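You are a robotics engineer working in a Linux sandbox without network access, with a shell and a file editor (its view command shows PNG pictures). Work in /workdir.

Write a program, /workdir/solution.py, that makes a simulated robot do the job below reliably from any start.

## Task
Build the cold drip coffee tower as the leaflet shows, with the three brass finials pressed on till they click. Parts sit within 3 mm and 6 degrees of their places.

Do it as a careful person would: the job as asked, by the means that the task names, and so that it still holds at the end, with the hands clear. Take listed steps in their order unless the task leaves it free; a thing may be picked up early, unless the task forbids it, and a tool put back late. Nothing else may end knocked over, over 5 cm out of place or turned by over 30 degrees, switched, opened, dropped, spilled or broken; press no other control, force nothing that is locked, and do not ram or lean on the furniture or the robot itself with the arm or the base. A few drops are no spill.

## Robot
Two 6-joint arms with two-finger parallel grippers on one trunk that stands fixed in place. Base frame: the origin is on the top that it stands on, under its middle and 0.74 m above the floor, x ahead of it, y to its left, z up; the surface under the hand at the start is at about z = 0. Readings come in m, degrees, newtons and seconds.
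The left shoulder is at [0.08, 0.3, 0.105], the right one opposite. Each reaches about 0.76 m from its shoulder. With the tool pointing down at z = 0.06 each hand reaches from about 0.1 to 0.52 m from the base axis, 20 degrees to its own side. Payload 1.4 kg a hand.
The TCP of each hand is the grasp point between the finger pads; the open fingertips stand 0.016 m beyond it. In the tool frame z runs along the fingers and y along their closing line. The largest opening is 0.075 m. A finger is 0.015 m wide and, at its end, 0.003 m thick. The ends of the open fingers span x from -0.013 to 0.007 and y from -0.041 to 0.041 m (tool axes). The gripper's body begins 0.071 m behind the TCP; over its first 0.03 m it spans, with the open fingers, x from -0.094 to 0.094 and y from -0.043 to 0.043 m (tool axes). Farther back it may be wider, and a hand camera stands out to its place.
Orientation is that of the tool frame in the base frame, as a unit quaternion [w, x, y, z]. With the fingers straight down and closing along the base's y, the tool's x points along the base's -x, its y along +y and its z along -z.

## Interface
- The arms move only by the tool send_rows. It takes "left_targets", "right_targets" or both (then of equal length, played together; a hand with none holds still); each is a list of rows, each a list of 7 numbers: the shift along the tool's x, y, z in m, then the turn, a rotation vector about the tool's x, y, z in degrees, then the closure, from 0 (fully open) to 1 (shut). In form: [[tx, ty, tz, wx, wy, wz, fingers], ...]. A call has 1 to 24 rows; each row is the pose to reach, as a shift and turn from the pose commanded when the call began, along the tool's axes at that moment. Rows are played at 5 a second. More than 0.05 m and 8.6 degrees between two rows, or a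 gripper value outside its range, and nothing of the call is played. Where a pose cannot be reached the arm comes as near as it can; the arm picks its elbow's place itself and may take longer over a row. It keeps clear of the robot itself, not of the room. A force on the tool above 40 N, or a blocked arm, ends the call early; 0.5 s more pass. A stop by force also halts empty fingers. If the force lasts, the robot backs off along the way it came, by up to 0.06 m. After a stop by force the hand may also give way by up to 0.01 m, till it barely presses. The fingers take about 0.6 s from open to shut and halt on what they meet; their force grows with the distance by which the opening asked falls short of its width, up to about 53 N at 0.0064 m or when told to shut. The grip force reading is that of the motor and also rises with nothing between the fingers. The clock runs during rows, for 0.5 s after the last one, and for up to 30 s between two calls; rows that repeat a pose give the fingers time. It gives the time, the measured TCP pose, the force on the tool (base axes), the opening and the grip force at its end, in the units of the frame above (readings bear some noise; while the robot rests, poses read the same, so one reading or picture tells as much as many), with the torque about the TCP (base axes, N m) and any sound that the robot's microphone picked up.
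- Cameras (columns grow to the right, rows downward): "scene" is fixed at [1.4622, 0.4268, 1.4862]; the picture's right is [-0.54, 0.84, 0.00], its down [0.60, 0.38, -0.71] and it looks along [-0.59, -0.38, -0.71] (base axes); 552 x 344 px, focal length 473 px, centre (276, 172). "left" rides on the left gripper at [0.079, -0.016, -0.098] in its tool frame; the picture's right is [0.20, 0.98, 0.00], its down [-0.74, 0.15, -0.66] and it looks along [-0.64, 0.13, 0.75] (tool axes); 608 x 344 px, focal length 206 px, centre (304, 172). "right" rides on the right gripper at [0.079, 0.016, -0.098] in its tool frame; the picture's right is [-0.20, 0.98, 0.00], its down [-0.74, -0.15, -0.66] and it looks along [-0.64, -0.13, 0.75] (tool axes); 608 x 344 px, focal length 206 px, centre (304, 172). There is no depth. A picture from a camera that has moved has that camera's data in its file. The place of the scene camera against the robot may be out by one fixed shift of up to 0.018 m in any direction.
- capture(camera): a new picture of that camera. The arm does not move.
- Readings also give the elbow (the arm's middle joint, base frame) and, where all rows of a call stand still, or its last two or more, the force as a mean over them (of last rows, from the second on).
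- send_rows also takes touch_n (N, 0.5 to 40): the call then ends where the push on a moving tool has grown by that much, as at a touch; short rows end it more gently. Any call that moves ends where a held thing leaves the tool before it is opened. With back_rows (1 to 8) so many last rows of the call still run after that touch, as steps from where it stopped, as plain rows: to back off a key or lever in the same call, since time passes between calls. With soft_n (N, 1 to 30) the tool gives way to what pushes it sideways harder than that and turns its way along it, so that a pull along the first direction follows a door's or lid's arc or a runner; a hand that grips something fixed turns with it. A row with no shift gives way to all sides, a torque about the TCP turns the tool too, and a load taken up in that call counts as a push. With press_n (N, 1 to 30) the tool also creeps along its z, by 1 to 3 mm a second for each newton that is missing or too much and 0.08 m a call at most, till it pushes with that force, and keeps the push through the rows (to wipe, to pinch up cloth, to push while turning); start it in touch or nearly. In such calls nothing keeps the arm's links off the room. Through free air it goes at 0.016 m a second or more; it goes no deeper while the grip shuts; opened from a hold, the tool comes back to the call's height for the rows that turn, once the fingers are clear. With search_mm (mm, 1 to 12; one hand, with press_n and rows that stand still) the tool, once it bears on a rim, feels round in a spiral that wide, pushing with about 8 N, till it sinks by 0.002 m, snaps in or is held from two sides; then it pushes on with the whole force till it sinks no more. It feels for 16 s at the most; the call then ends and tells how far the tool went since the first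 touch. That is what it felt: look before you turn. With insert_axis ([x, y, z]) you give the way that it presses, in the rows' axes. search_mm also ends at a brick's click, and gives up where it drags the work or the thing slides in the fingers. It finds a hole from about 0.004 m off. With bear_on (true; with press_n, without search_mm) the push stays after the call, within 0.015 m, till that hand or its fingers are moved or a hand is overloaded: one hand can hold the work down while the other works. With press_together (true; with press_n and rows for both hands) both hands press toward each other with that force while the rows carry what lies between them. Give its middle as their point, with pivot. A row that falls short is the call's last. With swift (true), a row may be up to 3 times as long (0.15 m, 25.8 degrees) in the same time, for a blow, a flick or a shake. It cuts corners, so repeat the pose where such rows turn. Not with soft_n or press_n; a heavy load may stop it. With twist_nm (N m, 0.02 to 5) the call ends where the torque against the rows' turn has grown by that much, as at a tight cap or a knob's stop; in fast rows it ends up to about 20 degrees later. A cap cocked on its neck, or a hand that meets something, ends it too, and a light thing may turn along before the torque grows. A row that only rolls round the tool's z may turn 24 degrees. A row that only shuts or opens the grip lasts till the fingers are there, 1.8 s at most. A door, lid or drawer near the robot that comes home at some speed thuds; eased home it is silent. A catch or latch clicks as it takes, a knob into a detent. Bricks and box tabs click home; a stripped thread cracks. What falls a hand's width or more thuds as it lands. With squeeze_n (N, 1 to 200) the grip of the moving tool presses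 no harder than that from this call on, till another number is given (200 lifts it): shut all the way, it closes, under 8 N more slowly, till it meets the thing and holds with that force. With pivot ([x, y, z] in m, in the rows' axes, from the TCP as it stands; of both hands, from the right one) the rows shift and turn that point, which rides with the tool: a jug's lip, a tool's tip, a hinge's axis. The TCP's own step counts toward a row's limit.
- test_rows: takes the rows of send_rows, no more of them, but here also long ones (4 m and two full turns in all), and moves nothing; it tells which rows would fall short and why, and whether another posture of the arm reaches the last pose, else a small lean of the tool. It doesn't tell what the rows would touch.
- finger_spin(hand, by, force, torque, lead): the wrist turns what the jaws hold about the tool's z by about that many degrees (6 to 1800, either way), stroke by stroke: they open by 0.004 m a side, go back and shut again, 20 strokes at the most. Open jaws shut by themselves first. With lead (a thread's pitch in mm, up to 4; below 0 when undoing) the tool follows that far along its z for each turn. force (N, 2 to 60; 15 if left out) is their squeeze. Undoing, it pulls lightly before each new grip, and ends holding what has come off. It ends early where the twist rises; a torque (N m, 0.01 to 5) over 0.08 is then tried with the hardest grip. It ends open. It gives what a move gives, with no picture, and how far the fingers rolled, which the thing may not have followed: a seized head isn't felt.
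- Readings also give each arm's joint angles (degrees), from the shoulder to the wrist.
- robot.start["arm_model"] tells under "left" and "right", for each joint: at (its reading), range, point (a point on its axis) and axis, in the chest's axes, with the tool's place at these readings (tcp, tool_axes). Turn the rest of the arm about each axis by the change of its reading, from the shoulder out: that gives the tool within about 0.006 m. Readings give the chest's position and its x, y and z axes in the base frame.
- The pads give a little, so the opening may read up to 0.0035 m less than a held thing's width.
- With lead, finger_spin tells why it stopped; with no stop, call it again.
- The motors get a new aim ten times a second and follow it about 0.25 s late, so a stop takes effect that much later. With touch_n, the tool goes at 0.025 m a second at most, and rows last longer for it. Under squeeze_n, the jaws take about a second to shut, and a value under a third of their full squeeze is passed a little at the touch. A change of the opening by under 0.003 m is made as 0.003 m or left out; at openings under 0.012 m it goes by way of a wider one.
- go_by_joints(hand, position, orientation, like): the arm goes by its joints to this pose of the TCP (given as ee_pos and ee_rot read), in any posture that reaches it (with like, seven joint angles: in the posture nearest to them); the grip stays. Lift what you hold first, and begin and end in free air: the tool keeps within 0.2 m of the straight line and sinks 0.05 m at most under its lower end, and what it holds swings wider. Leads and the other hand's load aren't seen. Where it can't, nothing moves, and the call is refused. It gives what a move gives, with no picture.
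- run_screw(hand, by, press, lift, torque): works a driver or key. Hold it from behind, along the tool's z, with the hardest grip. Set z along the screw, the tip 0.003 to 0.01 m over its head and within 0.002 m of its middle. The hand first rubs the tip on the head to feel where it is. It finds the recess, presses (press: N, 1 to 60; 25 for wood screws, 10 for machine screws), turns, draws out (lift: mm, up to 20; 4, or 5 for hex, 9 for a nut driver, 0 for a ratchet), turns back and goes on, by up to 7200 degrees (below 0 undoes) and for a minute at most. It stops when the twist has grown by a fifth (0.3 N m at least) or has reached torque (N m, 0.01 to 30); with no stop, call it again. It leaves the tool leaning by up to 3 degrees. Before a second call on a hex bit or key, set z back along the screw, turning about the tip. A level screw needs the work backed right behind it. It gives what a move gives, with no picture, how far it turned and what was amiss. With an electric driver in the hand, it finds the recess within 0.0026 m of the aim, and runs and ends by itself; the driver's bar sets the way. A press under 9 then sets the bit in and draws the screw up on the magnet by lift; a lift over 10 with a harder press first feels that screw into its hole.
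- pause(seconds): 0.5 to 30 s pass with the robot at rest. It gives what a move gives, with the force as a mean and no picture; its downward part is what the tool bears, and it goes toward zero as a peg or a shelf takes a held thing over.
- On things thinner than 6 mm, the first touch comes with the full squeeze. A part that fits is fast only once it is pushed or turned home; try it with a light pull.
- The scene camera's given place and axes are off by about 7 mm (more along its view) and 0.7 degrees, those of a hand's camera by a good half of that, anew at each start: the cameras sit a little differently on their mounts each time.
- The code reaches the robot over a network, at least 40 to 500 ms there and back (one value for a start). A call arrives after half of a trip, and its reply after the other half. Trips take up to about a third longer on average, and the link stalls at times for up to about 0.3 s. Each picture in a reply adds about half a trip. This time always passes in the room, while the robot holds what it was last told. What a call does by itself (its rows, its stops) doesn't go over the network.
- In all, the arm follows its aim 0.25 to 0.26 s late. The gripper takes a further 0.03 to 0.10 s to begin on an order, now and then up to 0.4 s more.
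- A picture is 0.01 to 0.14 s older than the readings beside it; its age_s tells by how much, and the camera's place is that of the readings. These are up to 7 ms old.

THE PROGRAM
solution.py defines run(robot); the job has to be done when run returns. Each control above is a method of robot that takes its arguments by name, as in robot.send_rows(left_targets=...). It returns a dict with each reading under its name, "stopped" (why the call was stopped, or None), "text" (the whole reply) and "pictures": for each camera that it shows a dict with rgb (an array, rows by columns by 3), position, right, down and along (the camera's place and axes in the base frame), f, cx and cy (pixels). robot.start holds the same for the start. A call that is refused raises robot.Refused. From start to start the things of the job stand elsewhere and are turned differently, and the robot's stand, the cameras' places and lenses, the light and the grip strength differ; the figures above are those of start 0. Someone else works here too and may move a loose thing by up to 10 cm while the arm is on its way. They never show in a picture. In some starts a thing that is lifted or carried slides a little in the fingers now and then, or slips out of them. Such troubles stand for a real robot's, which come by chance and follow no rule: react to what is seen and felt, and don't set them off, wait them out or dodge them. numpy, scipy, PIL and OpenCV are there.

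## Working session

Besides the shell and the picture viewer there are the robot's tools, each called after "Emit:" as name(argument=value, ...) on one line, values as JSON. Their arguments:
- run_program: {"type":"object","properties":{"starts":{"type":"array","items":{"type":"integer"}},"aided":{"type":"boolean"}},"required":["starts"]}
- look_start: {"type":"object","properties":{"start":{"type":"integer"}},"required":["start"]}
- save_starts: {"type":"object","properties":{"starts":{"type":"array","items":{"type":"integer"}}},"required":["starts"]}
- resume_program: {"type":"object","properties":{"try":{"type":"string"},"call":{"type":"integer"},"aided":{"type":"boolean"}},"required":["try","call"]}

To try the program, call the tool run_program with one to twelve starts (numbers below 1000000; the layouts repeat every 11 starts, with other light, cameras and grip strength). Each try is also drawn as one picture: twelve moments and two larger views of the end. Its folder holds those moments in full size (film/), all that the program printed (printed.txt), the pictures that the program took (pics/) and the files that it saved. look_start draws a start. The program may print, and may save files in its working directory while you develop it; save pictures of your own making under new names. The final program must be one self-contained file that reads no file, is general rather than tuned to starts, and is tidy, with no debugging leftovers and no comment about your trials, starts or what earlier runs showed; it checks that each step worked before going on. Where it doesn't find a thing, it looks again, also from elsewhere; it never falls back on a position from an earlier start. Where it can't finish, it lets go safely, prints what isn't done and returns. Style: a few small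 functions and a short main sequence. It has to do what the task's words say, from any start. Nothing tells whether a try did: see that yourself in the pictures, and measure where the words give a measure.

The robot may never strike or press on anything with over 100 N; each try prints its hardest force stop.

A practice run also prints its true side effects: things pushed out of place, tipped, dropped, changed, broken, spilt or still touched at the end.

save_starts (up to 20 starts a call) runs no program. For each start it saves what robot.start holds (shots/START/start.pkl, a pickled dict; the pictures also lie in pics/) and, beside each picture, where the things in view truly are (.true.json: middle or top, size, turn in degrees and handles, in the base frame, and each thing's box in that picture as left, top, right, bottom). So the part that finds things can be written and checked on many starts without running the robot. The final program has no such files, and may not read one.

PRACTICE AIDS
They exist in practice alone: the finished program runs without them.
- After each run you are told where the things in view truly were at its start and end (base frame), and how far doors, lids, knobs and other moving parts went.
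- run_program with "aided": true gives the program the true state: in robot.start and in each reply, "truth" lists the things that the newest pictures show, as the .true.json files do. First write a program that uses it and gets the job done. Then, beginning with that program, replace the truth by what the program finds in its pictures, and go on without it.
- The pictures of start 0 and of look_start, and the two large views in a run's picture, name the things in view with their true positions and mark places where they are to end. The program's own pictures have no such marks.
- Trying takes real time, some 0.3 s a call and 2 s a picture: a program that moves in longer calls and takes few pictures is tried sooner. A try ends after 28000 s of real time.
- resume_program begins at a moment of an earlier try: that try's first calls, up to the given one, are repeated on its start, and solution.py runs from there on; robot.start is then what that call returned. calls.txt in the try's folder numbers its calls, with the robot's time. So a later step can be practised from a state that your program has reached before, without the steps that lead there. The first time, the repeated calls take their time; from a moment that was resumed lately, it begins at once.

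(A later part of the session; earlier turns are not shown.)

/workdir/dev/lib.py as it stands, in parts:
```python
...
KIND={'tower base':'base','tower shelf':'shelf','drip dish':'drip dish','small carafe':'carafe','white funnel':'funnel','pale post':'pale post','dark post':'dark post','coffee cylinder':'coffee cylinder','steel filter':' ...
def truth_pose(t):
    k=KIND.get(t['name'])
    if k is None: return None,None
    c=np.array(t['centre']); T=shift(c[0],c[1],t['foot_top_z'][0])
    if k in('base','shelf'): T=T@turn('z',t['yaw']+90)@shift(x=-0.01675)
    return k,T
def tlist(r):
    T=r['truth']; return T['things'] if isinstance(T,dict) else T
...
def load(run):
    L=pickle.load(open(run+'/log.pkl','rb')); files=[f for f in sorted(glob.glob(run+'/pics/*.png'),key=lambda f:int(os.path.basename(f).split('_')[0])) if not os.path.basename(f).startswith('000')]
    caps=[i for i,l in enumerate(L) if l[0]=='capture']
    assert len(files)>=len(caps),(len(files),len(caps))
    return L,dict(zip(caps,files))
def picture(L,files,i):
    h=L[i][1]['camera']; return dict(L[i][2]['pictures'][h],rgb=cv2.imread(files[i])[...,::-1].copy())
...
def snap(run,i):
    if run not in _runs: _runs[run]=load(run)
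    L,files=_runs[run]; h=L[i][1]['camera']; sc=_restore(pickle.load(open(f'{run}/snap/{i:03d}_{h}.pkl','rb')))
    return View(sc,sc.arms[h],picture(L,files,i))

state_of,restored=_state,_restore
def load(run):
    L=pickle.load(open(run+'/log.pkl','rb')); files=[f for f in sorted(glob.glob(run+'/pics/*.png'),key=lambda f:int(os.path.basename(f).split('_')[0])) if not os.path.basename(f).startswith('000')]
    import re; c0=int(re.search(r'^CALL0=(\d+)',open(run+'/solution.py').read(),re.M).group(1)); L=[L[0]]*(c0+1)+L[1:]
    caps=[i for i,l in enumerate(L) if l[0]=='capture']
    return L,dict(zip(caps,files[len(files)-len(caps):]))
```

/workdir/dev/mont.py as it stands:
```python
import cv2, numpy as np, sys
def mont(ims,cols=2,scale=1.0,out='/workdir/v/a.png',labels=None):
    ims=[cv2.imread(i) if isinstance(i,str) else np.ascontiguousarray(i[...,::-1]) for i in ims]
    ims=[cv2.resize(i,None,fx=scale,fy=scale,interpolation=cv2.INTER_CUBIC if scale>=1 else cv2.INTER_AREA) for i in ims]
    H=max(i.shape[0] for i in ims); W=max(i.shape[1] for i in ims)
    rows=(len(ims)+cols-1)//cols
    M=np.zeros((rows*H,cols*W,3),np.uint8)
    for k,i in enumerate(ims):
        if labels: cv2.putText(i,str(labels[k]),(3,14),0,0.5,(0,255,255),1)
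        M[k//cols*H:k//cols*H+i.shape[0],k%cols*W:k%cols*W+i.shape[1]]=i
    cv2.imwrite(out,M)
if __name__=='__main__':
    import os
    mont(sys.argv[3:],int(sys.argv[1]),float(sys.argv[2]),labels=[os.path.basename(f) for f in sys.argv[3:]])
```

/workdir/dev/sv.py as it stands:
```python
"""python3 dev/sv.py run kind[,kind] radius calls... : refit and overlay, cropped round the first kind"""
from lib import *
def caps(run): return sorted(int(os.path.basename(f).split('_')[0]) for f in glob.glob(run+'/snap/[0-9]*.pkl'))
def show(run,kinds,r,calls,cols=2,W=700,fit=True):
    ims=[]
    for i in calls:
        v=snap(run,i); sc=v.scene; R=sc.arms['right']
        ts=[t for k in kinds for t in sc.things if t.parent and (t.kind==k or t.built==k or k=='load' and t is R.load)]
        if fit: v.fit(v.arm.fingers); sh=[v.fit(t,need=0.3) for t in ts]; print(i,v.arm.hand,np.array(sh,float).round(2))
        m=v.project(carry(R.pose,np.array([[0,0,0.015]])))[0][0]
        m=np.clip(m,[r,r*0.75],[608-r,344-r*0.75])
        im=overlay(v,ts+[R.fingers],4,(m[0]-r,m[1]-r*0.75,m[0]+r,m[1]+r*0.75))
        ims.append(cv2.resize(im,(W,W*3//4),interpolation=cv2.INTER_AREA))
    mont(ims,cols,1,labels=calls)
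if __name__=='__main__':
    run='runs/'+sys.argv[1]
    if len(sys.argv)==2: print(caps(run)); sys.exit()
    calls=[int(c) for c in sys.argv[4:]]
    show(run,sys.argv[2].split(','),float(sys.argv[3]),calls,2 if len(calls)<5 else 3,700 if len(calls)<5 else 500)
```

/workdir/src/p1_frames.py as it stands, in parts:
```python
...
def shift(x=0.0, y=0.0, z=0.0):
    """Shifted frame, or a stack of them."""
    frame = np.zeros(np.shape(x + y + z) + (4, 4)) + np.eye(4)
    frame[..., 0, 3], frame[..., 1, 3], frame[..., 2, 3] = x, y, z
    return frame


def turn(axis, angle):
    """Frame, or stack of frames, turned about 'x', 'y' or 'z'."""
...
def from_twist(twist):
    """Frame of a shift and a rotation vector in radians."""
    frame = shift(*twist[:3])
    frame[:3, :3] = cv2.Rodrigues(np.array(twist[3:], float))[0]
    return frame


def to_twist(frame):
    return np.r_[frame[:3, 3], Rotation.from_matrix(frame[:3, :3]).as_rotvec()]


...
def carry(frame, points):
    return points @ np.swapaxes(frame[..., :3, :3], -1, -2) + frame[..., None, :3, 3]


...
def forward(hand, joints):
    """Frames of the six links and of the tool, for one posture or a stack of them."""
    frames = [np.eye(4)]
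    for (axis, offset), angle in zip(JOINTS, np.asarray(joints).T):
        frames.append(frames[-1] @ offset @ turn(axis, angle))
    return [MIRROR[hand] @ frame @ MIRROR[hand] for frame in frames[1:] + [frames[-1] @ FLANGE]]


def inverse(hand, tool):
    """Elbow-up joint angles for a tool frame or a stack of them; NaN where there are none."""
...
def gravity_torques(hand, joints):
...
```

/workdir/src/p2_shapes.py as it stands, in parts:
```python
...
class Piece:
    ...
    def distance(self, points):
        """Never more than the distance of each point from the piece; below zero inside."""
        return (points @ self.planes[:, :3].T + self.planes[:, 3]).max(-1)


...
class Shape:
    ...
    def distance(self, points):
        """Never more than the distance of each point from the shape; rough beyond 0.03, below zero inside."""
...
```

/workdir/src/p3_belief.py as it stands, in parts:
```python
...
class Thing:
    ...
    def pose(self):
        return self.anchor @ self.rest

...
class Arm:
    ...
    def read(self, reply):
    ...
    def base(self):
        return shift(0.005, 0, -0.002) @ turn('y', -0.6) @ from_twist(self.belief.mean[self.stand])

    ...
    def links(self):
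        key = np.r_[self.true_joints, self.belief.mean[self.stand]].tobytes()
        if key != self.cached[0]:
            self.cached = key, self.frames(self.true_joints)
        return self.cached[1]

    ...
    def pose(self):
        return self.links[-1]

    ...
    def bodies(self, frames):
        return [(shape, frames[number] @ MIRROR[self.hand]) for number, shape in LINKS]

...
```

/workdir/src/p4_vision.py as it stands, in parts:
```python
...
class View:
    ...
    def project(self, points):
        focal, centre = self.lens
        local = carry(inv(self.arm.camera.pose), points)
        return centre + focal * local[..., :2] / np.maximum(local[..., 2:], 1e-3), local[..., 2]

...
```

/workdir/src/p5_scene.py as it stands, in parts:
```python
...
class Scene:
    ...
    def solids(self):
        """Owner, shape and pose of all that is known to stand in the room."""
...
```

View /workdir/v/a.png

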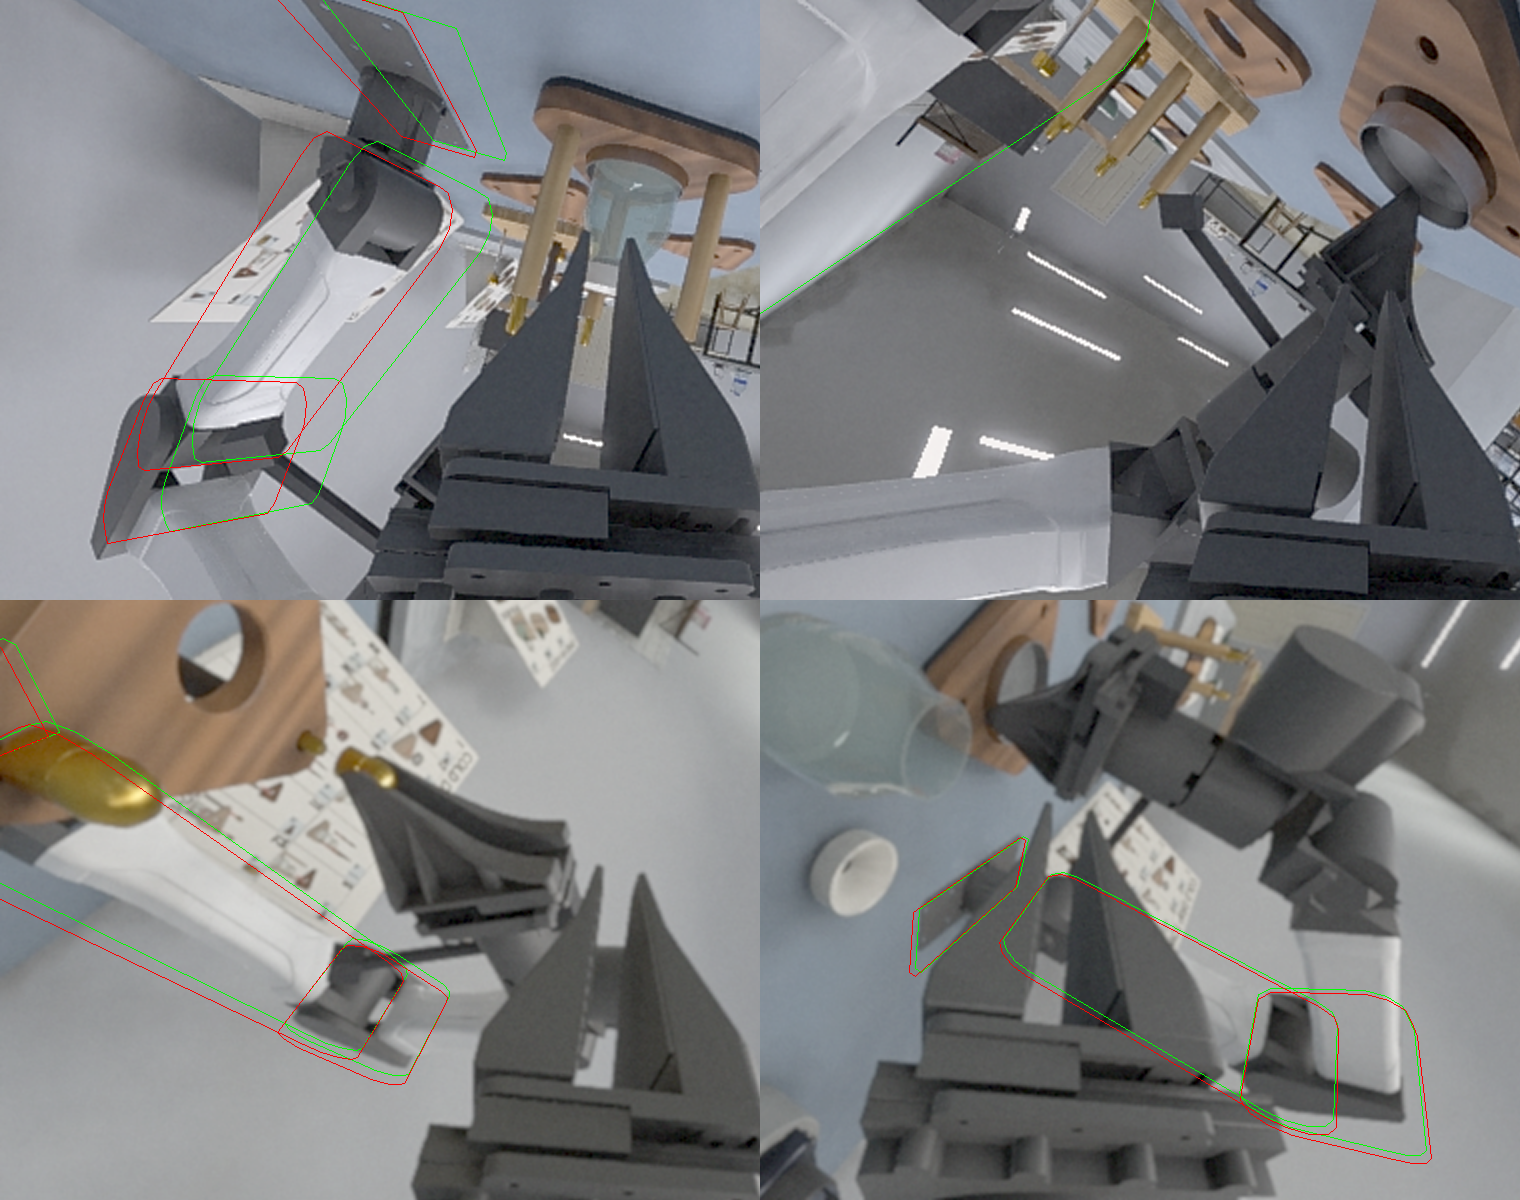

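```bash
cd /workdir; export OMP_NUM_THREADS=1 OPENBLAS_NUM_THREADS=1; cat > dev/err.py <<'EOF'
"""true camera poses by fitting to things at their true places; saves (joints, tool) pairs"""
exec(open('/workdir/dev/lib.py').read())
def work(run):
    run='runs/'+run; L,files=load(run); out=[]
    T0={}
    for _,_,r in L:
        if r.get('truth') and r.get('time_s',0)<75:
            for t in tlist(r): T0.setdefault((t['name'],tuple(t['centre'])),t)
    tr=[truth_pose(t) for t in T0.values()]
    for f in sorted(glob.glob(run+'/snap/[0-9]*.pkl')):
        i=int(os.path.basename(f)[:3]); v=snap(run,i); sc=v.scene
        loose=[t for t in sc.things if t.parent is sc.belief and t.kind not in('rack','leaflet','base') and t.kind in KIND.values()]
        if len(loose)<4: continue
        v.fit(v.arm.fingers); sh=[v.fit(t,need=0.6) for t in sc.things if t.known and t.kind!='leaflet']
        if sum((s or 0)>0.6 for s in sh)<2: continue
        A,B=[],[]
        for t in loose:
            c=[p for k,p in tr if k==t.kind]
            if c:
                p=min(c,key=lambda p:norm(p[:2,3]-t.pose[:2,3]))
                if norm(p[:2,3]-t.pose[:2,3])<0.05: A.append(t.pose[:2,3]); B.append(p[:2,3])
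        A,B=np.array(A),np.array(B); a=(A-A.mean(0))@[1,1j]; b=(B-B.mean(0))@[1,1j]; z=(b*a.conj()).sum()/(abs(a)**2).sum()
        W=shift(*B.mean(0))@turn('z',np.degrees(np.angle(z)))@shift(*-A.mean(0))
        out.append((v.arm.hand,v.arm.joints,W@v.arm.pose,abs(b-a*z/abs(z)).max(),abs(z),W,i))
    pickle.dump(out,open(f'/tmp/err_{run[5:]}.pkl','wb'))
    s=[run,len(out),'resid',round(np.median([o[3] for o in out]),4),'scale',round(np.median([o[4] for o in out]),4),'W',to_twist(out[-1][5]).round(3)]
    for h in ('right','left'):
        J=np.array([o[1] for o in out if o[0]==h]); P=np.array([o[2] for o in out if o[0]==h]); d=inverse(h,P)-J; e=P[:,:3,3]-forward(h,J)[6][:,:3,3]
        s+=['\n  ',h,len(J),'dq',np.nanmedian(d,0).round(1),'sd',np.nanstd(d,0).round(1),'tcp err',(e.mean(0)*1000).round(),(e.std(0)*1000).round()]
    return ' '.join(map(str,s))
import multiprocessing as mp
with mp.Pool(2) as p:
    for r in p.imap(work,sys.argv[1:]): print(r,flush=True)
EOF
python3 dev/err.py 022_start22 022_start23 022_start25 022_start28 022_start29 022_start30 021_start11 021_start13 2>&1 | grep -v Warn
```

```text
runs/022_start22 131 resid 0.0062 scale 0.9965 W [ 0.005  0.01   0.     0.     0.    -0.   ] 
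   right 84 dq [-0.6  1.7 -0.5  2.5  0.1 -0.1] sd [1.4 0.8 1.  0.8 0.5 1.3] tcp err [-3. -3. -9.] [ 4. 10.  3.] 
   left 47 dq [ 0.6 -0.   0.8  0.9  2.2  1. ] sd [0.2 0.3 0.5 0.5 0.7 0.3] tcp err [-2.  2. -9.] [2. 1. 2.]
runs/022_start23 129 resid 0.0042 scale 1.0069 W [-0.004  0.012  0.     0.     0.     0.003] 
   right 81 dq [-2.3  3.6 -0.8  3.5 -1.3 -1.7] sd [3.8 1.6 2.2 2.  1.4 3.7] tcp err [  3.  -3. -15.] [ 8. 18.  6.] 
   left 48 dq [ 1.2 -0.9  2.3 -2.5  1.2 -1.1] sd [0.4 0.4 0.6 0.4 0.4 0.5] tcp err [-4. -3. -5.] [1. 2. 3.]
runs/022_start25 112 resid 0.0028 scale 1.007 W [-0.012  0.008  0.     0.     0.    -0.005] 
   right 70 dq [ 0.9 -3.1  1.9 -2.2  0.8  3.4] sd [1.4 0.6 1.  1.  1.  1.2] tcp err [-3.  2.  4.] [2. 5. 3.] 
   left 42 dq [-1.6  1.9 -0.5  3.7 -1.2 -2.2] sd [0.3 0.7 1.5 1.7 0.4 0.8] tcp err [  6.  10. -19.] [2. 2. 4.]
runs/022_start28 85 resid 0.0034 scale 1.0043 W [ 0.007 -0.001  0.     0.     0.    -0.006] 
   right 53 dq [-0.5  1.  -0.5  1.4 -1.   3. ] sd [0.8 0.3 0.4 0.3 0.3 0.8] tcp err [-0.  2. -3.] [3. 5. 1.] 
   left 32 dq [-0.3  0.7 -0.7  1.6  0.4 -0.6] sd [0.2 0.4 0.6 0.5 0.1 0.4] tcp err [ 3.  4. -5.] [1. 1. 1.]
runs/022_start29 88 resid 0.0037 scale 1.0079 W [0.01  0.014 0.    0.    0.    0.003] 
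   right 56 dq [1.4 0.3 0.  0.7 2.4 0.9] sd [0.8 0.8 0.9 0.5 0.9 0.6] tcp err [-1.  2. -3.] [3. 5. 2.] 
   left 32 dq [-1.3  1.1 -1.   3.9 -0.1 -4.5] sd [0.3 0.5 0.7 0.7 0.3 0.3] tcp err [  5.  11. -11.] [2. 1. 2.]
runs/022_start30 124 resid 0.0045 scale 1.0077 W [-0.007  0.009  0.     0.     0.     0.005] 
   right 77 dq [-0.1  1.  -0.7  1.4 -0.5  0.6] sd [0.9 0.4 0.6 0.5 0.3 0.9] tcp err [-1.  0. -3.] [2. 5. 2.] 
   left 47 dq [ 0.4  0.2  0.1  0.8  1.9 -0.1] sd [0.4 0.4 0.6 0.5 0.3 0.3] tcp err [ 1.  1. -7.] [2. 1. 2.]
runs/021_start11 133 resid 0.0029 scale 1.0036 W [ 0.008 -0.001  0.     0.     0.    -0.003] 
   right 83 dq [-1.4  2.2 -0.7  2.4 -0.3 -0.7] sd [1.5 0.8 1.4 1.2 0.8 1.5] tcp err [ 0. -4. -9.] [3. 9. 4.] 
   left 50 dq [0.2 0.8 0.6 0.1 1.9 1.3] sd [0.4 0.9 1.3 0.5 0.5 0.6] tcp err [  2.   1. -12.] [2. 3. 2.]
runs/021_start13 136 resid 0.0026 scale 1.0036 W [ 0.007  0.001  0.     0.     0.    -0.002] 
   right 83 dq [ 0.4 -0.7  0.7 -0.3  0.3 -1.3] sd [0.4 0.4 0.5 0.3 0.5 0.4] tcp err [-2.  0. -1.] [2. 2. 2.] 
   left 53 dq [-1.5  1.8 -1.9  5.  -0.9 -1.7] sd [0.2 0.7 1.2 1.1 0.4 0.7] tcp err [  6.   9. -16.] [3. 2. 5.]
```

```bash
cd /workdir; export OMP_NUM_THREADS=1 OPENBLAS_NUM_THREADS=1; cat > /tmp/d.py <<'EOF'
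exec(open('/workdir/dev/lib.py').read())
from scipy.optimize import least_squares
for run in '022_start22 022_start23 022_start25 022_start28 022_start29 022_start30 021_start11 021_start13'.split():
    out=pickle.load(open(f'/tmp/err_{run}.pkl','rb')); W=out[-1][5]
    L=pickle.load(open(f'runs/{run}/log.pkl','rb')); sc=restored(pickle.load(open(f'runs/{run}/snap/{out[-1][6]:03d}_{out[-1][0]}.pkl','rb')))
    s=[run[4:]]
    for a in sc.arms.values():
        a.read(L[0][2]); sc.belief.mean[a.errors.stop-6:a.errors.stop]=0
        e=(W@a.pose)[:3,3]-forward(a.hand,a.joints)[6][:3,3]
        s+=[a.hand[0],(e*1000).round(),'c',((W@a.base@MIRROR[a.hand]@JOINTS[0][1])[:3,3]-(MIRROR[a.hand]@JOINTS[0][1])[:3,3]).round(3)*1000,np.degrees(to_twist(W@a.base)[3:]).round(1)]
    print(*s)
EOF
python3 /tmp/d.py
```

```text
start22 r [-5.  0.  3.] c [15.  2. -4.] [-0.1 -0.5 -0. ] l [-4. -3.  5.] c [ 6. -1. -5.] [ 0.5 -1.  -0. ]
start23 r [-4.  3.  0.] c [28.  4. -6.] [1.  0.1 0.2] l [ 1.  1. -1.] c [-1.  3.  1.] [ 0.3 -1.   0.2]
start25 r [-1.  1. -1.] c [-14.  -1.   1.] [ 0.1 -0.6 -0.3] l [-2. -1.  1.] c [13.  1. -3.] [ 0.8 -0.6 -0.3]
start28 r [-0.  2.  1.] c [ 9. -1. -3.] [ 0.  -0.  -0.4] l [ 1. -1.  1.] c [ 8. -2. -3.] [ 0.  -1.  -0.4]
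start29 r [-1.  2.  3.] c [ 7.  6. -2.] [-0.4 -1.6  0.2] l [-0.  4.  4.] c [16.  3. -4.] [-0.2 -0.9  0.2]
start30 r [-0.  0.  2.] c [ 8. -0. -0.] [-0.2 -0.5  0.3] l [-2.  1.  2.] c [ 2. -2.  1.] [ 0.2 -0.8  0.3]
start11 r [-2.  1.  2.] c [18.  3. -3.] [-0.   0.5 -0.2] l [ 4.  1. -4.] c [  6.   2. -13.] [-0.  -1.  -0.2]
start13 r [-1.  0.  1.] c [ 2.  2. -4.] [ 0.2 -1.1 -0.1] l [-2.  1.  1.] c [13.  2. -2.] [-0.2 -1.2 -0.1]
```

```bash
cd /workdir; export OMP_NUM_THREADS=1 OPENBLAS_NUM_THREADS=1; cat > /tmp/d.py <<'EOF'
exec(open('/workdir/dev/lib.py').read())
ims=[]
for run,i in (('022_start23',254),('022_start23',243),('022_start25',579),('022_start25',70)):
    W=pickle.load(open(f'/tmp/err_{run}.pkl','rb'))[-1][5]; run='runs/'+run
    v=snap(run,i); arm=v.scene.arms['right']; S=3
    im=cv2.resize((255*(v.picture['rgb']/255.)**0.55).astype(np.uint8),None,fx=S,fy=S,interpolation=cv2.INTER_CUBIC)
    q=inverse('right',W@arm.pose); print(q-arm.joints)
    for col,fr in (((0,255,0),[inv(W)@f for f in forward('right',q)]),((255,0,0),[inv(W)@f for f in forward('right',arm.joints)])):
      for shape,pose in arm.bodies(fr)[:2]+[(STAND,inv(W))]:
        for pc in shape.pieces[:1]:
            uv,d=v.project(carry(pose,pc.corners))
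            if d.min()>0.03: h=cv2.convexHull(((uv+0.5)*S).astype(np.int32)); cv2.polylines(im,[h],True,col,1)
    m=v.project(arm.links[1][None,:3,3]*0.4+0.6*arm.links[2][None,:3,3])[0][0]; r=np.array([125,115]); m=np.clip(m,r,v.size-r)
    ims.append(im[int((m[1]-r[1])*S):int((m[1]+r[1])*S),int((m[0]-r[0])*S):int((m[0]+r[0])*S)])
mont(ims,2,0.9)
EOF
python3 /tmp/d.py
```

```text
[-7.5429  2.6281  1.3269  1.2788 -3.3744 -6.328 ]
[-7.4849  3.366   0.8313  1.0489 -3.218  -6.3181]
[ 0.2735 -2.6652 -0.0851 -0.853   0.4939  3.4892]
[ 1.3342 -3.0027  2.0225 -2.0821  0.8231  3.9056]
```

View /workdir/v/a.png

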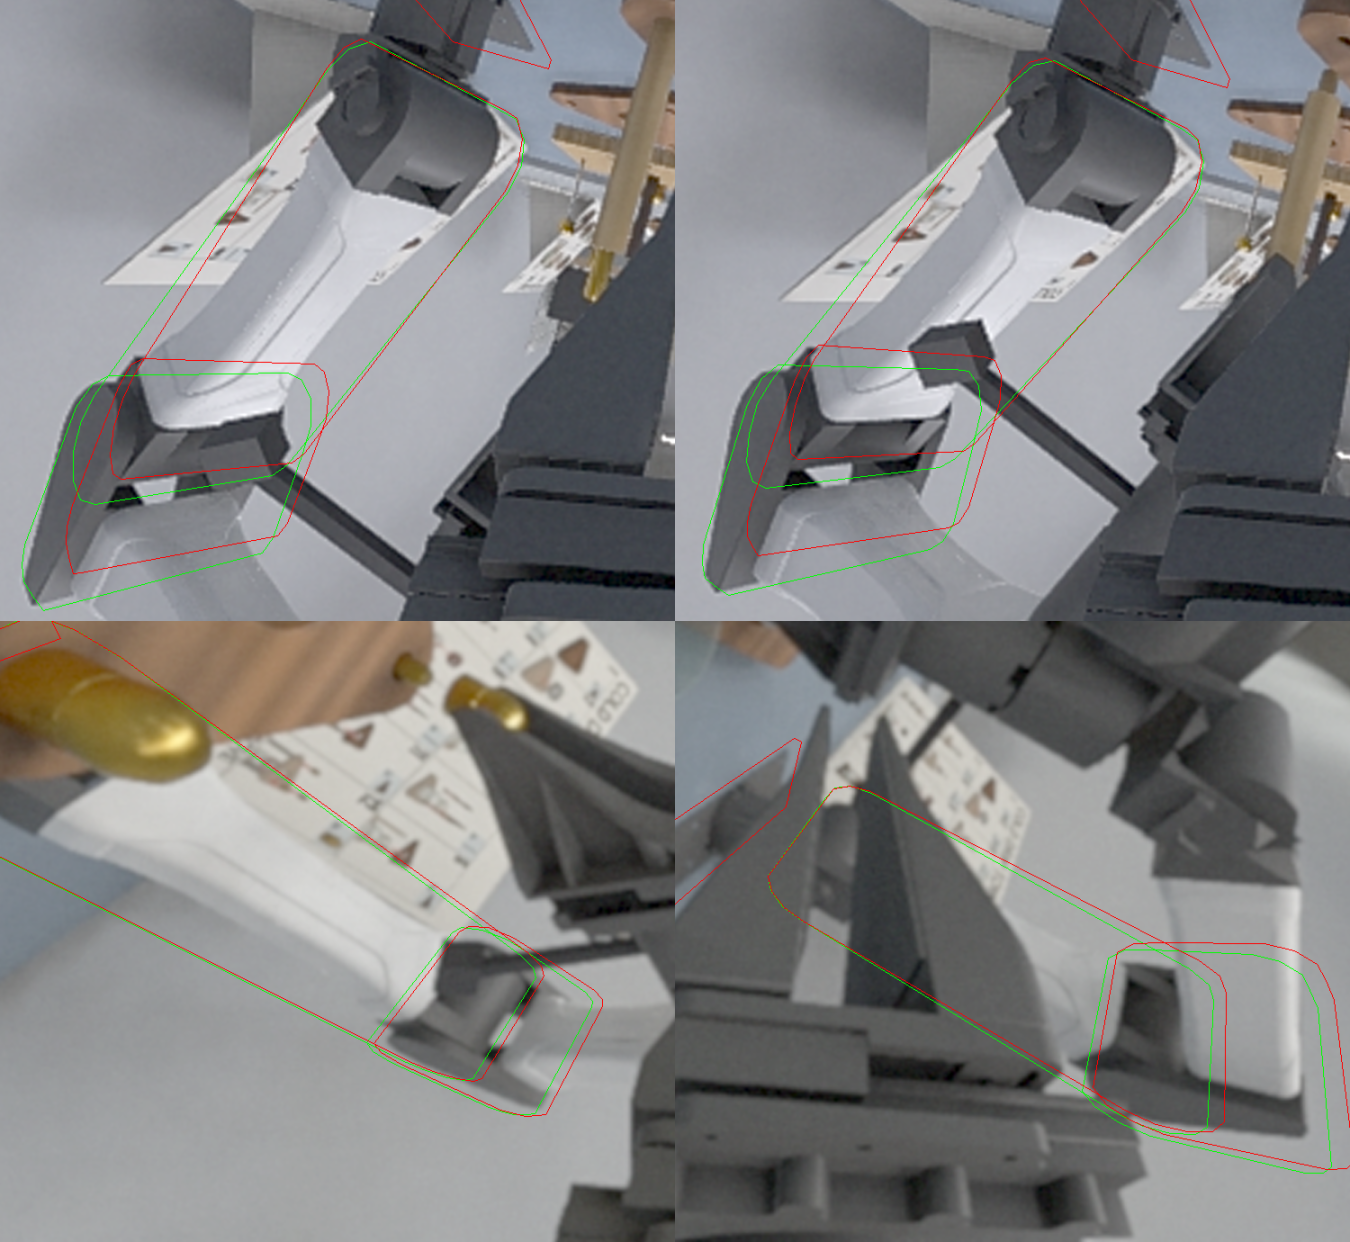

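```bash
cd /workdir; export OMP_NUM_THREADS=1 OPENBLAS_NUM_THREADS=1; cat > dev/err2.py <<'EOF'
exec(open('/workdir/dev/lib.py').read())
from scipy.optimize import least_squares
def tw(A,B):
    D=inv(A)@B; return np.c_[D[:,:3,3]/0.002,Rotation.from_matrix(D[:,:3,:3]).as_rotvec()/0.008]
def G(h,J): return np.array([gravity_torques(h,j) for j in J])
for run in '022_start22 022_start23 022_start25 022_start29 022_start30 021_start11 021_start13'.split():
    out=pickle.load(open(f'/tmp/err_{run}.pkl','rb')); L=pickle.load(open(f'runs/{run}/log.pkl','rb'))
    for h in ('right','left')[:1+(run[-2:] in('25','13'))]:
        o=[x for x in out if x[0]==h]; J=np.array([x[1] for x in o]); P=np.array([x[2] for x in o])
        J=np.r_[J,[np.array(L[0][2][h+'_joint angles'])[[0,1,3,4,5,6]]]]; F=forward(h,J)[6]; Ld=G(h,J)
        def dq(p): return p[:6]+Ld*p[6:12]+np.tanh(Ld/0.1)*p[12:18]
        def A(p): return from_twist(p[18:])@forward(h,J+dq(p))[6]
        def B(p): return forward(h,np.nan_to_num(inverse(h,from_twist(p[18:])@F))+dq(p))[6]
        def C(p):
            T=forward(h,J+dq(p))[6]; return from_twist(p[18:])@T
        for name,M,rot in (('A',A,0.6),('B',B,0.6),('B0',B,0.01)):
            sig=np.r_[1,2,2,4,1.5,2, 1e-3,0.1,0.2,0.5,1.0,0.1, 1e-3,0.3,1e-3,0.1,0.5,0.3, 0.02,0.02,0.02,np.radians([rot,rot,rot])]
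            r=least_squares(lambda p:np.r_[tw(M(p*sig)[:-1],P).ravel()*0.5,p],np.zeros(24),loss='soft_l1'); p=r.x*sig; e=tw(M(p)[:-1],P)
            print(run[4:],h[0],name,'cost %.0f'%r.cost,'rms mm %.1f deg %.2f'%(norm(e[:,:3],axis=1).mean()*2,np.degrees(norm(e[:,3:],axis=1).mean()*0.008)),'d',p[:6].round(1),'k',p[7:11].round(2),'c',(p[18:]*1000).round(),'start',((M(p)[-1]-F[-1])[:3,3]*1000).round())
EOF
python3 dev/err2.py 2>&1 | grep -v Warn
```

```text
start22 r A cost 9 rms mm 1.2 deg 0.23 d [-0.2 -1.2  0.3  4.2  0.1  0.2] k [0.07 0.08 0.3  0.01] c [16.  2. -5. -1. -5. -0.] start [-5.  1.  2.]
start22 r B cost 9 rms mm 1.1 deg 0.22 d [-0.2 -1.2  0.4  4.3  0.1  0.3] k [0.07 0.07 0.24 0.02] c [18.  2. -6. -2. -8.  0.] start [-4.  1.  3.]
start22 r B0 cost 12 rms mm 1.2 deg 0.31 d [-0.1 -1.6  0.3  4.3  0.3  0.2] k [0.08 0.09 0.3  0.06] c [16.  2. -5. -0. -0.  0.] start [-4.  1.  2.]
start23 r A cost 20 rms mm 1.7 deg 0.37 d [ 0.2 -1.2  0.2  7.1  0.4  0.6] k [0.08 0.13 0.24 0.21] c [29.  3. -2. 14. -3.  2.] start [-4.  2.  1.]
start23 r B cost 18 rms mm 1.7 deg 0.31 d [ 0.2 -1.2  0.5  7.5  0.4  0.5] k [0.08 0.11 0.13 0.02] c [ 33.   2.  -4.  12. -13.   3.] start [-3.  2.  3.]
start23 r B0 cost 42 rms mm 2.5 deg 0.57 d [ 0.1 -1.8  0.7  7.9 -0.2  0.5] k [ 0.11  0.   -0.14 -0.02] c [32.  0. -8.  0. -0.  0.] start [-4.  1.  1.]
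start25 r A cost 12 rms mm 1.3 deg 0.30 d [ 0.1 -0.1  0.1 -2.9  0.4  3.1] k [ 0.07 -0.    0.15 -0.12] c [-10.  -0.  -1.  -1. -17.   0.] start [-0.  2.  0.]
start25 r B cost 12 rms mm 1.3 deg 0.30 d [ 0.2 -0.1  0.2 -2.8  0.4  3.1] k [ 0.07 -0.    0.15 -0.12] c [ -9.  -0.  -1.  -1. -18.   0.] start [-0.  2.  1.]
start25 r B0 cost 24 rms mm 1.6 deg 0.55 d [ 0.2 -1.2  0.2 -2.9  0.6  3.1] k [0.11 0.   0.19 0.19] c [-12.   0.   1.  -0.  -0.   0.] start [-0.  2. -1.]
start25 l A cost 10 rms mm 1.9 deg 0.30 d [-0.5  1.3 -0.2  3.5 -1.3 -0.9] k [ 0.01 -0.02  0.03  0.04] c [ 11.   4.  -6.   4. -15.   2.] start [-5.  5. -2.]
start25 l B cost 10 rms mm 1.9 deg 0.30 d [-0.6  1.2 -0.1  3.5 -1.2 -0.9] k [ 0.01 -0.01  0.02  0.04] c [ 11.   4.  -6.   4. -15.   2.] start [-5.  5. -2.]
start25 l B0 cost 12 rms mm 2.3 deg 0.34 d [-0.7  0.9 -0.1  4.  -0.7 -1.6] k [ 0.01  0.01 -0.08  0.17] c [ 7.  1. -3.  0. -0.  0.] start [-9.  4. -4.]
start29 r A cost 13 rms mm 1.7 deg 0.33 d [-0.   0.   0.6  1.1  1.3 -0.2] k [0.05 0.07 0.07 0.11] c [  9.   6.  -4.  -3. -29.   0.] start [-2.  2.  3.]
start29 r B cost 13 rms mm 1.7 deg 0.33 d [-0.   0.   0.6  1.2  1.2 -0.2] k [0.05 0.07 0.07 0.11] c [  9.   6.  -4.  -2. -29.   1.] start [-2.  2.  3.]
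start29 r B0 cost 40 rms mm 2.4 deg 0.85 d [ 0.1 -1.4  0.8  0.9  1.7 -0.3] k [0.09 0.06 0.16 0.13] c [ 6.  7. -0. -0. -0.  0.] start [-2.  2.  0.]
start30 r A cost 11 rms mm 1.2 deg 0.32 d [-0.2 -0.2  0.5  1.5 -0.8  0.7] k [ 0.05  0.02  0.41 -0.17] c [ 9. -1. -2. -5. -9. -1.] start [-0.  1.  1.]
start30 r B cost 12 rms mm 1.3 deg 0.32 d [-0.2 -0.2  0.5  1.5 -0.8  0.7] k [ 0.04  0.02  0.41 -0.17] c [ 10.  -1.  -2.  -5. -10.  -1.] start [-0.  1.  1.]
start30 r B0 cost 18 rms mm 1.5 deg 0.45 d [-0.1 -0.6  0.3  1.5 -0.4  0.7] k [0.03 0.05 0.4  0.04] c [ 8.  0. -0. -0. -0. -0.] start [-0.  1.  1.]
start11 r A cost 16 rms mm 1.6 deg 0.34 d [-0.2 -1.   1.1  3.6  0.   0.1] k [0.03 0.02 0.47 0.  ] c [18.  2. -3. -0. -1.  0.] start [-1.  1.  2.]
start11 r B cost 16 rms mm 1.6 deg 0.33 d [-0.2 -1.   1.2  3.7  0.   0.1] k [0.04 0.01 0.42 0.02] c [19.  2. -3. -0. -4.  0.] start [-1.  0.  2.]
start11 r B0 cost 17 rms mm 1.6 deg 0.34 d [-0.1 -1.2  1.1  3.7  0.1  0.1] k [0.04 0.03 0.45 0.03] c [19.  2. -3. -0. -0.  0.] start [-1.  0.  2.]
start13 r A cost 12 rms mm 1.3 deg 0.27 d [-0.  -0.2  0.2  0.1  0.1 -1.6] k [0.06 0.04 0.21 0.06] c [  3.   2.  -3.   2. -19.   0.] start [-1. -0.  1.]
start13 r B cost 11 rms mm 1.3 deg 0.27 d [-0.  -0.2  0.2  0.1  0.1 -1.6] k [0.06 0.04 0.21 0.06] c [  3.   2.  -3.   2. -19.   0.] start [-1. -0.  1.]
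start13 r B0 cost 29 rms mm 1.8 deg 0.49 d [-0.2 -1.4  0.2  0.   0.  -1.7] k [0.11 0.04 0.26 0.08] c [ 1.  2. -2.  0. -0. -0.] start [-1. -0. -1.]
start13 l A cost 31 rms mm 3.2 deg 0.39 d [-0.1  1.7  0.3  2.9 -0.5 -0.1] k [-0.02 -0.08  0.14 -0.06] c [ 12.   6.  -0.   3. -11.  -0.] start [-1.  5. -1.]
start13 l B cost 31 rms mm 3.2 deg 0.39 d [-0.1  1.7  0.3  2.9 -0.4 -0.2] k [-0.02 -0.08  0.13 -0.08] c [ 12.   6.  -0.   3. -12.  -0.] start [-1.  5. -1.]
start13 l B0 cost 32 rms mm 3.3 deg 0.44 d [-0.1  1.5  0.3  3.1 -0.1 -0.7] k [-0.02 -0.08  0.07 -0.06] c [ 9.  4.  2.  0. -0.  0.] start [-4.  5. -2.]
```

```bash
cd /workdir; export OMP_NUM_THREADS=1 OPENBLAS_NUM_THREADS=1; for r in runs/02[12]_*; do grep -H "out of reach" $r/say.txt | cut -c6-215 | head -3; done; cat > /tmp/d.py <<'EOF'
exec(open('/workdir/dev/lib.py').read())
run='runs/022_start27'; L,files=load(run)
print(L[146][2]['text'][-700:])
q0=np.array(L[144][2]['right_joint angles'])[[0,1,3,4,5,6]]; print(q0, L[146][2]['right_joint angles'])
sc=restored(pickle.load(open(run+'/snap/145_right.pkl','rb'))); a=sc.arms['right']; print(a.command,a.joints,a.true_joints,inverse('right',a.pose))
T=forward('right',a.command)[6]
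for r in L[146][1]['right_targets']:
    P=T@from_twist(np.r_[r[:3],np.radians(r[3:6])]); w=(P@inv(FLANGE))[:3,3]; print(inverse('right',P).round(),(w[:2]-SHOULDER).round(3),w[2].round(3),inverse('right',shift(0.033,-0.004,-0.002)@P).round())
EOF
python3 /tmp/d.py 2>&1 | grep -v Warn
```

```text
022_start27/say.txt:[120 206s 179r] TEXT right hand out of reach, approached as far as the arm can: row 1 (row 1: the arm would meet the robot's body; short by 0.007 m and 0.0 degrees)
022_start27/say.txt:[121 206s 179r] TEXT right hand out of reach, approached as far as the arm can: row 1 (row 1: the arm would meet the robot's body; short by 0.008 m and 1.0 degrees)
022_start27/say.txt:[122 207s 180r] TEXT right hand out of reach, approached as far as the arm can: row 1 (row 1: the arm would meet the robot's body; short by 0.008 m and 1.0 degrees)
: [30.1, -23.8, 0.0, 65.3, 75.0, 88.9, -0.2]
left_elbow: [-0.0149, 0.344, 0.3471]
right_ee_pos: [-0.0458, -0.1691, 0.4858]
right_ee_rot: [-0.467, 0.739, 0.056, -0.481]
right_ft_force: [0.1, 0.6, -2.4]
right_ft_torque: [0.04, 0.0, 0.02]
right_opening: 0.0515
right_grip_force: 51.2
right_joint angles: [147.5, -42.0, 0.0, 75.5, 62.2, 97.3, -47.7]
right_elbow: [0.1922, -0.384, 0.301]
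right hand out of reach, approached as far as the arm can: row 17 (row 17: joint 1 at its end (1 is at the shoulder); short by 0.006 m and 1.0 degrees)
right joints allow a turn about the tool's z of: [0.0, 0.0]
chest position: [-0.0001, 0.0001, 0.1049]
chest axes: [[1.0, 0.0, 0.0], [0.0, 1.0, 0.0], [0.0, 0.0, 1.0]]
[122.1 -29.6 142.2  55.7  81.9 -44.9] [147.5, -42.0, 0.0, 75.5, 62.2, 97.3, -47.7]
[124.4412 -27.9691 150.7985  49.7197  81.6013 -42.5591] [122.1 -29.6 142.2  55.7  81.9 -44.9] [122.3864 -29.4585 142.1363  59.7125  82.6441 -42.0948] [112.5193 -33.7512 145.3423  62.2272  82.1531 -52.0634]
[125. -29. 150.  49.  82. -43.] [-0.084  0.118] 0.188 [114. -34. 153.  54.  80. -54.]
[126. -30. 149.  49.  82. -43.] [-0.086  0.117] 0.194 [115. -36. 152.  54.  80. -54.]
[128. -32. 148.  49.  83. -43.] [-0.09   0.114] 0.205 [117. -38. 151.  54.  81. -54.]
[130. -34. 146.  49.  84. -43.] [-0.093  0.111] 0.218 [120. -41. 149.  54.  81. -54.]
[132. -37. 143.  50.  85. -45.] [-0.096  0.106] 0.239 [122. -44. 145.  55.  81. -54.]
[134. -40. 139.  51.  87. -46.] [-0.097  0.1  ] 0.263 [124. -46. 141.  56.  81. -56.]
[136. -42. 135.  52.  88. -48.] [-0.095  0.092] 0.286 [125. -48. 137.  57.  82. -57.]
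[138. -45. 132.  54.  89. -50.] [-0.091  0.083] 0.309 [126. -50. 133.  59.  82. -59.]
[137. -47. 128.  54.  89. -51.] [-0.083  0.078] 0.329 [124. -52. 129.  59.  81. -60.]
[136. -47. 123.  54.  89. -52.] [-0.078  0.075] 0.353 [122. -52. 124.  59.  79. -61.]
[138. -47. 117.  55.  88. -53.] [-0.074  0.066] 0.381 [123. -51. 118.  61.  76. -62.]
[140. -47. 111.  56.  88. -54.] [-0.067  0.056] 0.408 [123. -51. 111.  62.  73. -63.]
[142. -47. 105.  58.  87. -55.] [-0.057  0.044] 0.434 [121. -50. 104.  64.  68. -65.]
[144. -46.  98.  59.  86. -55.] [-0.043  0.031] 0.459 [110. -49.  96.  68.  55. -69.]
[140. -46.  94.  59.  85. -53.] [-0.032  0.027] 0.475 [ 87. -45.  89.  76.  36. -76.]
[136. -46.  90.  59.  84. -50.] [-0.02   0.019] 0.491 [  51.  -26.   69.  144.   13. -146.]
[132. -46.  85.  59.  83. -47.] [-0.009  0.01 ] 0.505 [ 14. -24.  83. 195.  36. 147.]
[-52. -26.  83. 208.  98. 137.] [ 0.002 -0.002] 0.52 [-10. -21.  81. 204.  57. 140.]
[ -56.  -22.   79. -147.  100.  140.] [ 0.012 -0.017] 0.533 [ -25.  -17.   78. -150.   69.  140.]
[ -61.  -18.   75. -143.  101.  143.] [ 0.02  -0.035] 0.545 [ -37.  -13.   73. -145.   77.  141.]
[ -65.  -13.   71. -138.  102.  147.] [ 0.026 -0.056] 0.556 [ -45.   -9.   69. -140.   83.  143.]
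[ -70.   -9.   67. -133.  104.  150.] [ 0.029 -0.08 ] 0.565 [ -54.   -5.   64. -135.   88.  146.]
[ -74.   -8.   65. -132.  104.  153.] [ 0.023 -0.082] 0.569 [ -57.   -5.   63. -134.   87.  148.]
[ -78.  -11.   67. -134.  103.  154.] [ 0.013 -0.064] 0.567 [ -56.   -8.   65. -135.   81.  149.]grep: runs/021_start19/say.txt: No such file or directory
```

```bash
cd /workdir; export OMP_NUM_THREADS=1 OPENBLAS_NUM_THREADS=1; cat > /tmp/d.py <<'EOF'
exec(open('/workdir/dev/lib.py').read())
run='runs/022_start30'; v=snap(run,380); sc=v.scene; arm=sc.arms['right']; print(arm.joints,v.arm.hand)
for n,(shape,pose) in enumerate(arm.bodies(arm.links)+[(arm.fingers.shape,arm.pose)]):
    d=[(float(round(s.distance(carry(inv(p)@pose,shape.dots)).min(),3)),getattr(o,'built',None) or getattr(o,'kind',None) or str(o)[:12]) for o,s,p in sc.solids() if o is not arm and o is not arm.fingers]
    print(n,sorted(d)[:3])
EOF
python3 /tmp/d.py; python3 dev/sv.py 022_start30 "load,coffee cylinder,filter" 60 379 380 366 367
```

```text
[ 12.8 -32.  105.4  58.4  97.8   6.1] left
0 [(0.092, 'leaflet'), (0.1, 'lower shelf'), (0.107, 'base')]
1 [(0.087, 'leaflet'), (0.143, '<__main__.Ar'), (0.156, '<__main__.Ar')]
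2 [(0.124, 'fingers'), (0.128, '<__main__.Ar'), (0.129, 'spreader')]
3 [(0.045, 'spreader'), (0.051, 'fingers'), (0.059, 'coffee cylinder')]
4 [(0.09, 'coffee cylinder'), (0.093, 'pale post 3'), (0.096, 'spreader')]
5 [(-0.0, 'spreader'), (0.007, 'coffee cylinder'), (0.022, 'filter')]
379 right [0.92 0.77 0.85]
380 left [0.32 0.65 0.62]
366 right [0.86 0.68 0.75]
367 left [0.52 0.52 0.67]
```

View /workdir/v/a.png

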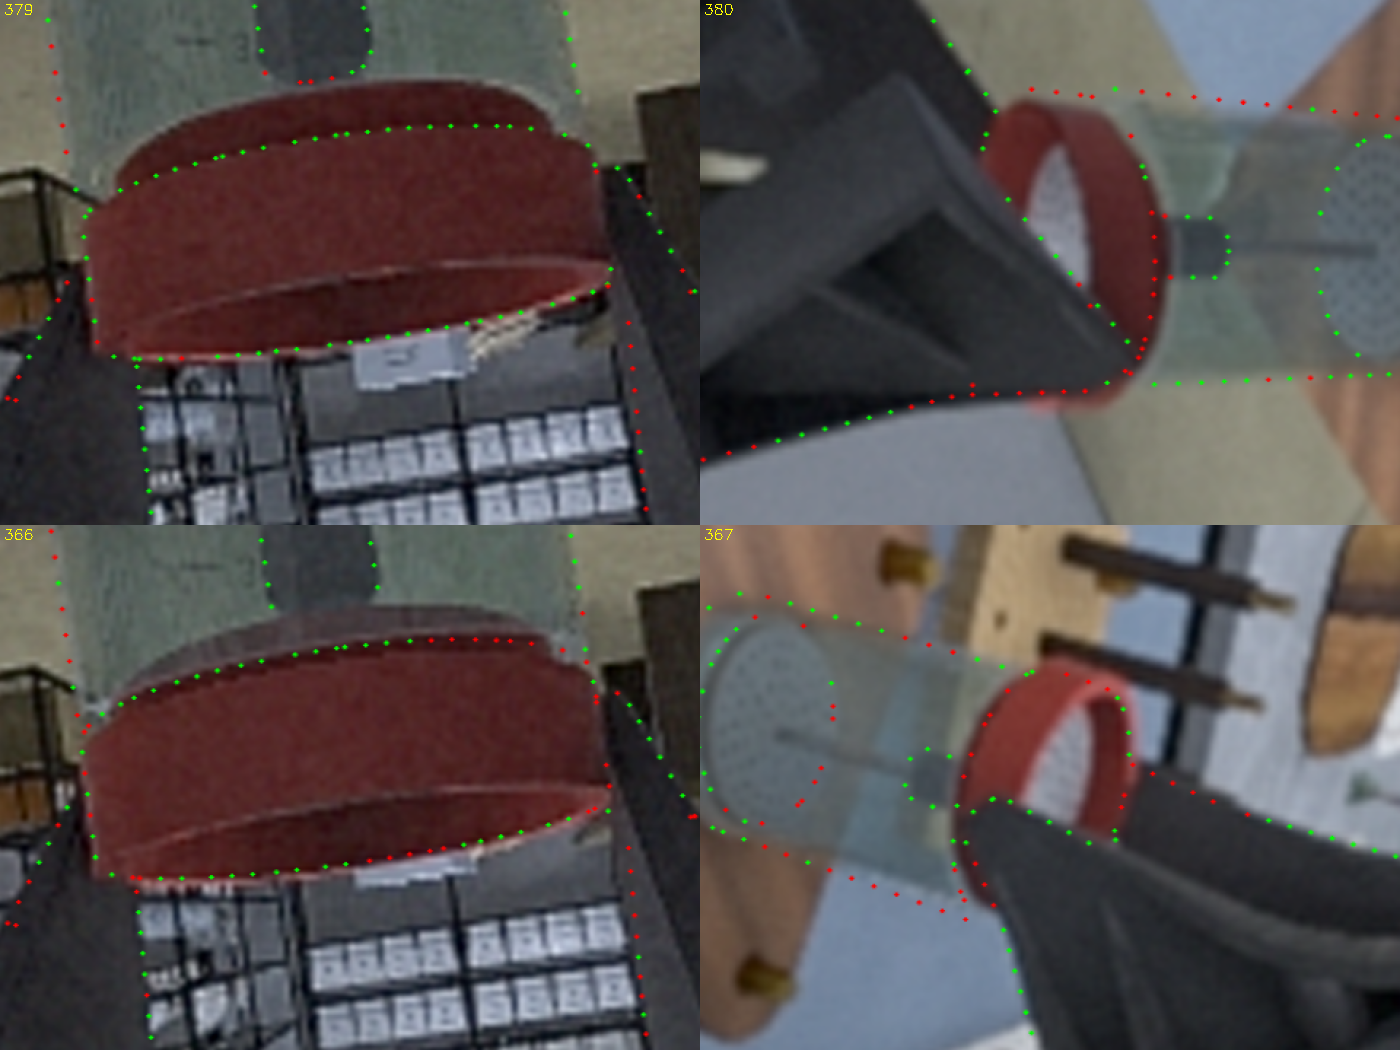

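```bash
cd /workdir; export OMP_NUM_THREADS=1 OPENBLAS_NUM_THREADS=1; grep -v "^  \|^<run\|Traceback\|find" runs/022_start30/say.txt | sed -n '/STEP spreader/,$p' | grep -B1 down | grep -v "^--" | tail -14 | sed 's/sd.*lag//' | cut -d' ' -f4- ; cat > dev/st.py <<'EOF'
"""per step: number of descents, first near -> first down"""
import sys,re,glob,collections,numpy as np
S=collections.defaultdict(list)
for run in sorted(sum([glob.glob('/workdir/runs/'+a+'*') for a in sys.argv[1:]],[])):
    try: T=open(run+'/say.txt').read()
    except OSError: continue
    for blk in T.split('STEP ')[1:]:
        name=blk.split('\n')[0]; seq=re.findall(r'\] (near|down|after) \[[^\]]*\] \[([^\]]*)\]',blk)
        tags=''.join(s[0][0] for s in seq); n=len(re.findall('nd',tags))
        if not n: continue
        k=tags.index('nd'); a,b=[np.array(seq[j][1].split(),float) for j in (k,k+1)]
        S[name.rstrip(' 123')].append(f"{n}{'' if 'a' in tags else '!'}({np.hypot(*(b-a)[:2]):.0f})")
for k,v in S.items(): print(f'{k:16s}',*v)
EOF
python3 dev/st.py 021 022
```

```text
near [0.67 0.89 0.69 0.32] [-0.2 -1.   9.2] 0.2  [ 0.1  0.3 -0.8  0.4  0.2  0. ]
down [0.77 0.9  0.55 0.32] [1.4 0.1 5.7] 1.3  [0.2 0.3 0.5 0.5 0.5 0.3]
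near [0.67 0.89 0.64 0.25] [ 2.6  2.3 10.3] 0.3  [ 0.2 -0.2 -0.3  0.1  0.2  0. ]
down [0.73 0.89 0.76 0.32] [3.1 3.5 5.6] 2.0  [-0.   0.4  0.3  0.8 -0.2  0.2]
near [0.66 0.84 0.56 0.32] [-0.4  2.4  9.6] 0.1  [ 0.1 -0.2 -0.2  0.2  0.1 -0. ]
down [0.68 0.85 0.32 0.26] [0.4 4.3 5.7] 1.9  [0.2 0.5 0.3 1.1 0.3 0.3]
near [0.62 0.83 0.63 0.32] [-3.   2.2 10.8] 0.2  [-0.   0.2 -0.8  0.3 -0.   0.3]
down [0.69 0.92 0.39 0.21] [-1.8  4.7  6.1] 1.6  [0.1 0.3 0.3 1.  0.3 0.2]
near [0.77 0.84 0.66 0.32] [-2.3 -1.9 10.1] 0.3  [ 0.  -0.1 -0.2 -0.2 -0.1  0.1]
down [0.57 0.83 0.53 0.43] [-0.8  1.9  5.2] 2.4  [0.3 0.2 0.2 0.9 0.1 0.3]
near [0.78 0.52 0.75 0.3 ] [ 0.3 -3.2  9.6] 0.3  [ 0.2  0.4 -0.9  0.4  0.4  0.3]
down [0.8  0.9  0.46 0.26] [ 2.5 -0.4  6.3] 1.3  [0.4 0.5 0.1 1.1 0.2 0.3]
near [0.69 0.81 0.62 0.14] [ 2.5 -1.2 11.1] 0.1  [ 0.1  0.2 -0.9  0.6  0.2  0.2]
down [0.79 0.88 0.47 0.32] [3.7 0.3 6.5] 1.7  [ 0.2  0.7 -0.   1.2  0.2  0.3]
drip dish        1(1) 1(1) 1(1) 1(2) 1(1) 1(2) 1(2) 1(1) 1(1)
carafe           1(1) 1(2) 1(1) 1(2) 1(1) 1(0) 1(3) 1(2) 1(2)
funnel           1(1) 2(4) 3(5) 1(3) 1(2) 3(29) 1(1) 1(2) 1(0)
pale post        1(0) 1(2) 1(2) 1(0) 1(1) 1(1) 1(1) 1(0) 1(2) 1(2) 1(1) 1(1) 1(1) 1(1) 1(0) 1(1) 1(2) 1(0) 3(2) 1(2) 1(2) 1(2) 1(3) 1(2)
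lower shelf      1(2) 1(1) 1(1) 1(3) 1(1) 1(2)
coffee cylinder  1(1) 1(1) 1(2) 1(1) 1(1) 1(2)
filter           3(4) 1(0) 2(2) 1(1) 1(1) 1(3)
spreader         1(2) 1(1) 1(2) 1(3) 1(2) 13!(2)
dark post        1(1) 1(2) 1(3) 1(1) 1(1) 1(0) 1(2) 1(1) 1(2) 1(0) 1(3) 1(0) 1(0) 1(1) 1(2)
upper shelf      1(1) 1(1) 1(2) 1(1)
finial           2(1) 1(1) 1(2) 1(1) 1(1) 1(1) 1(1) 1(0) 1(2) 1(1) 2(6)
globe            1(1) 1(3)
lid              1(1) 1(0)
needle           1(1) 1(1)
```

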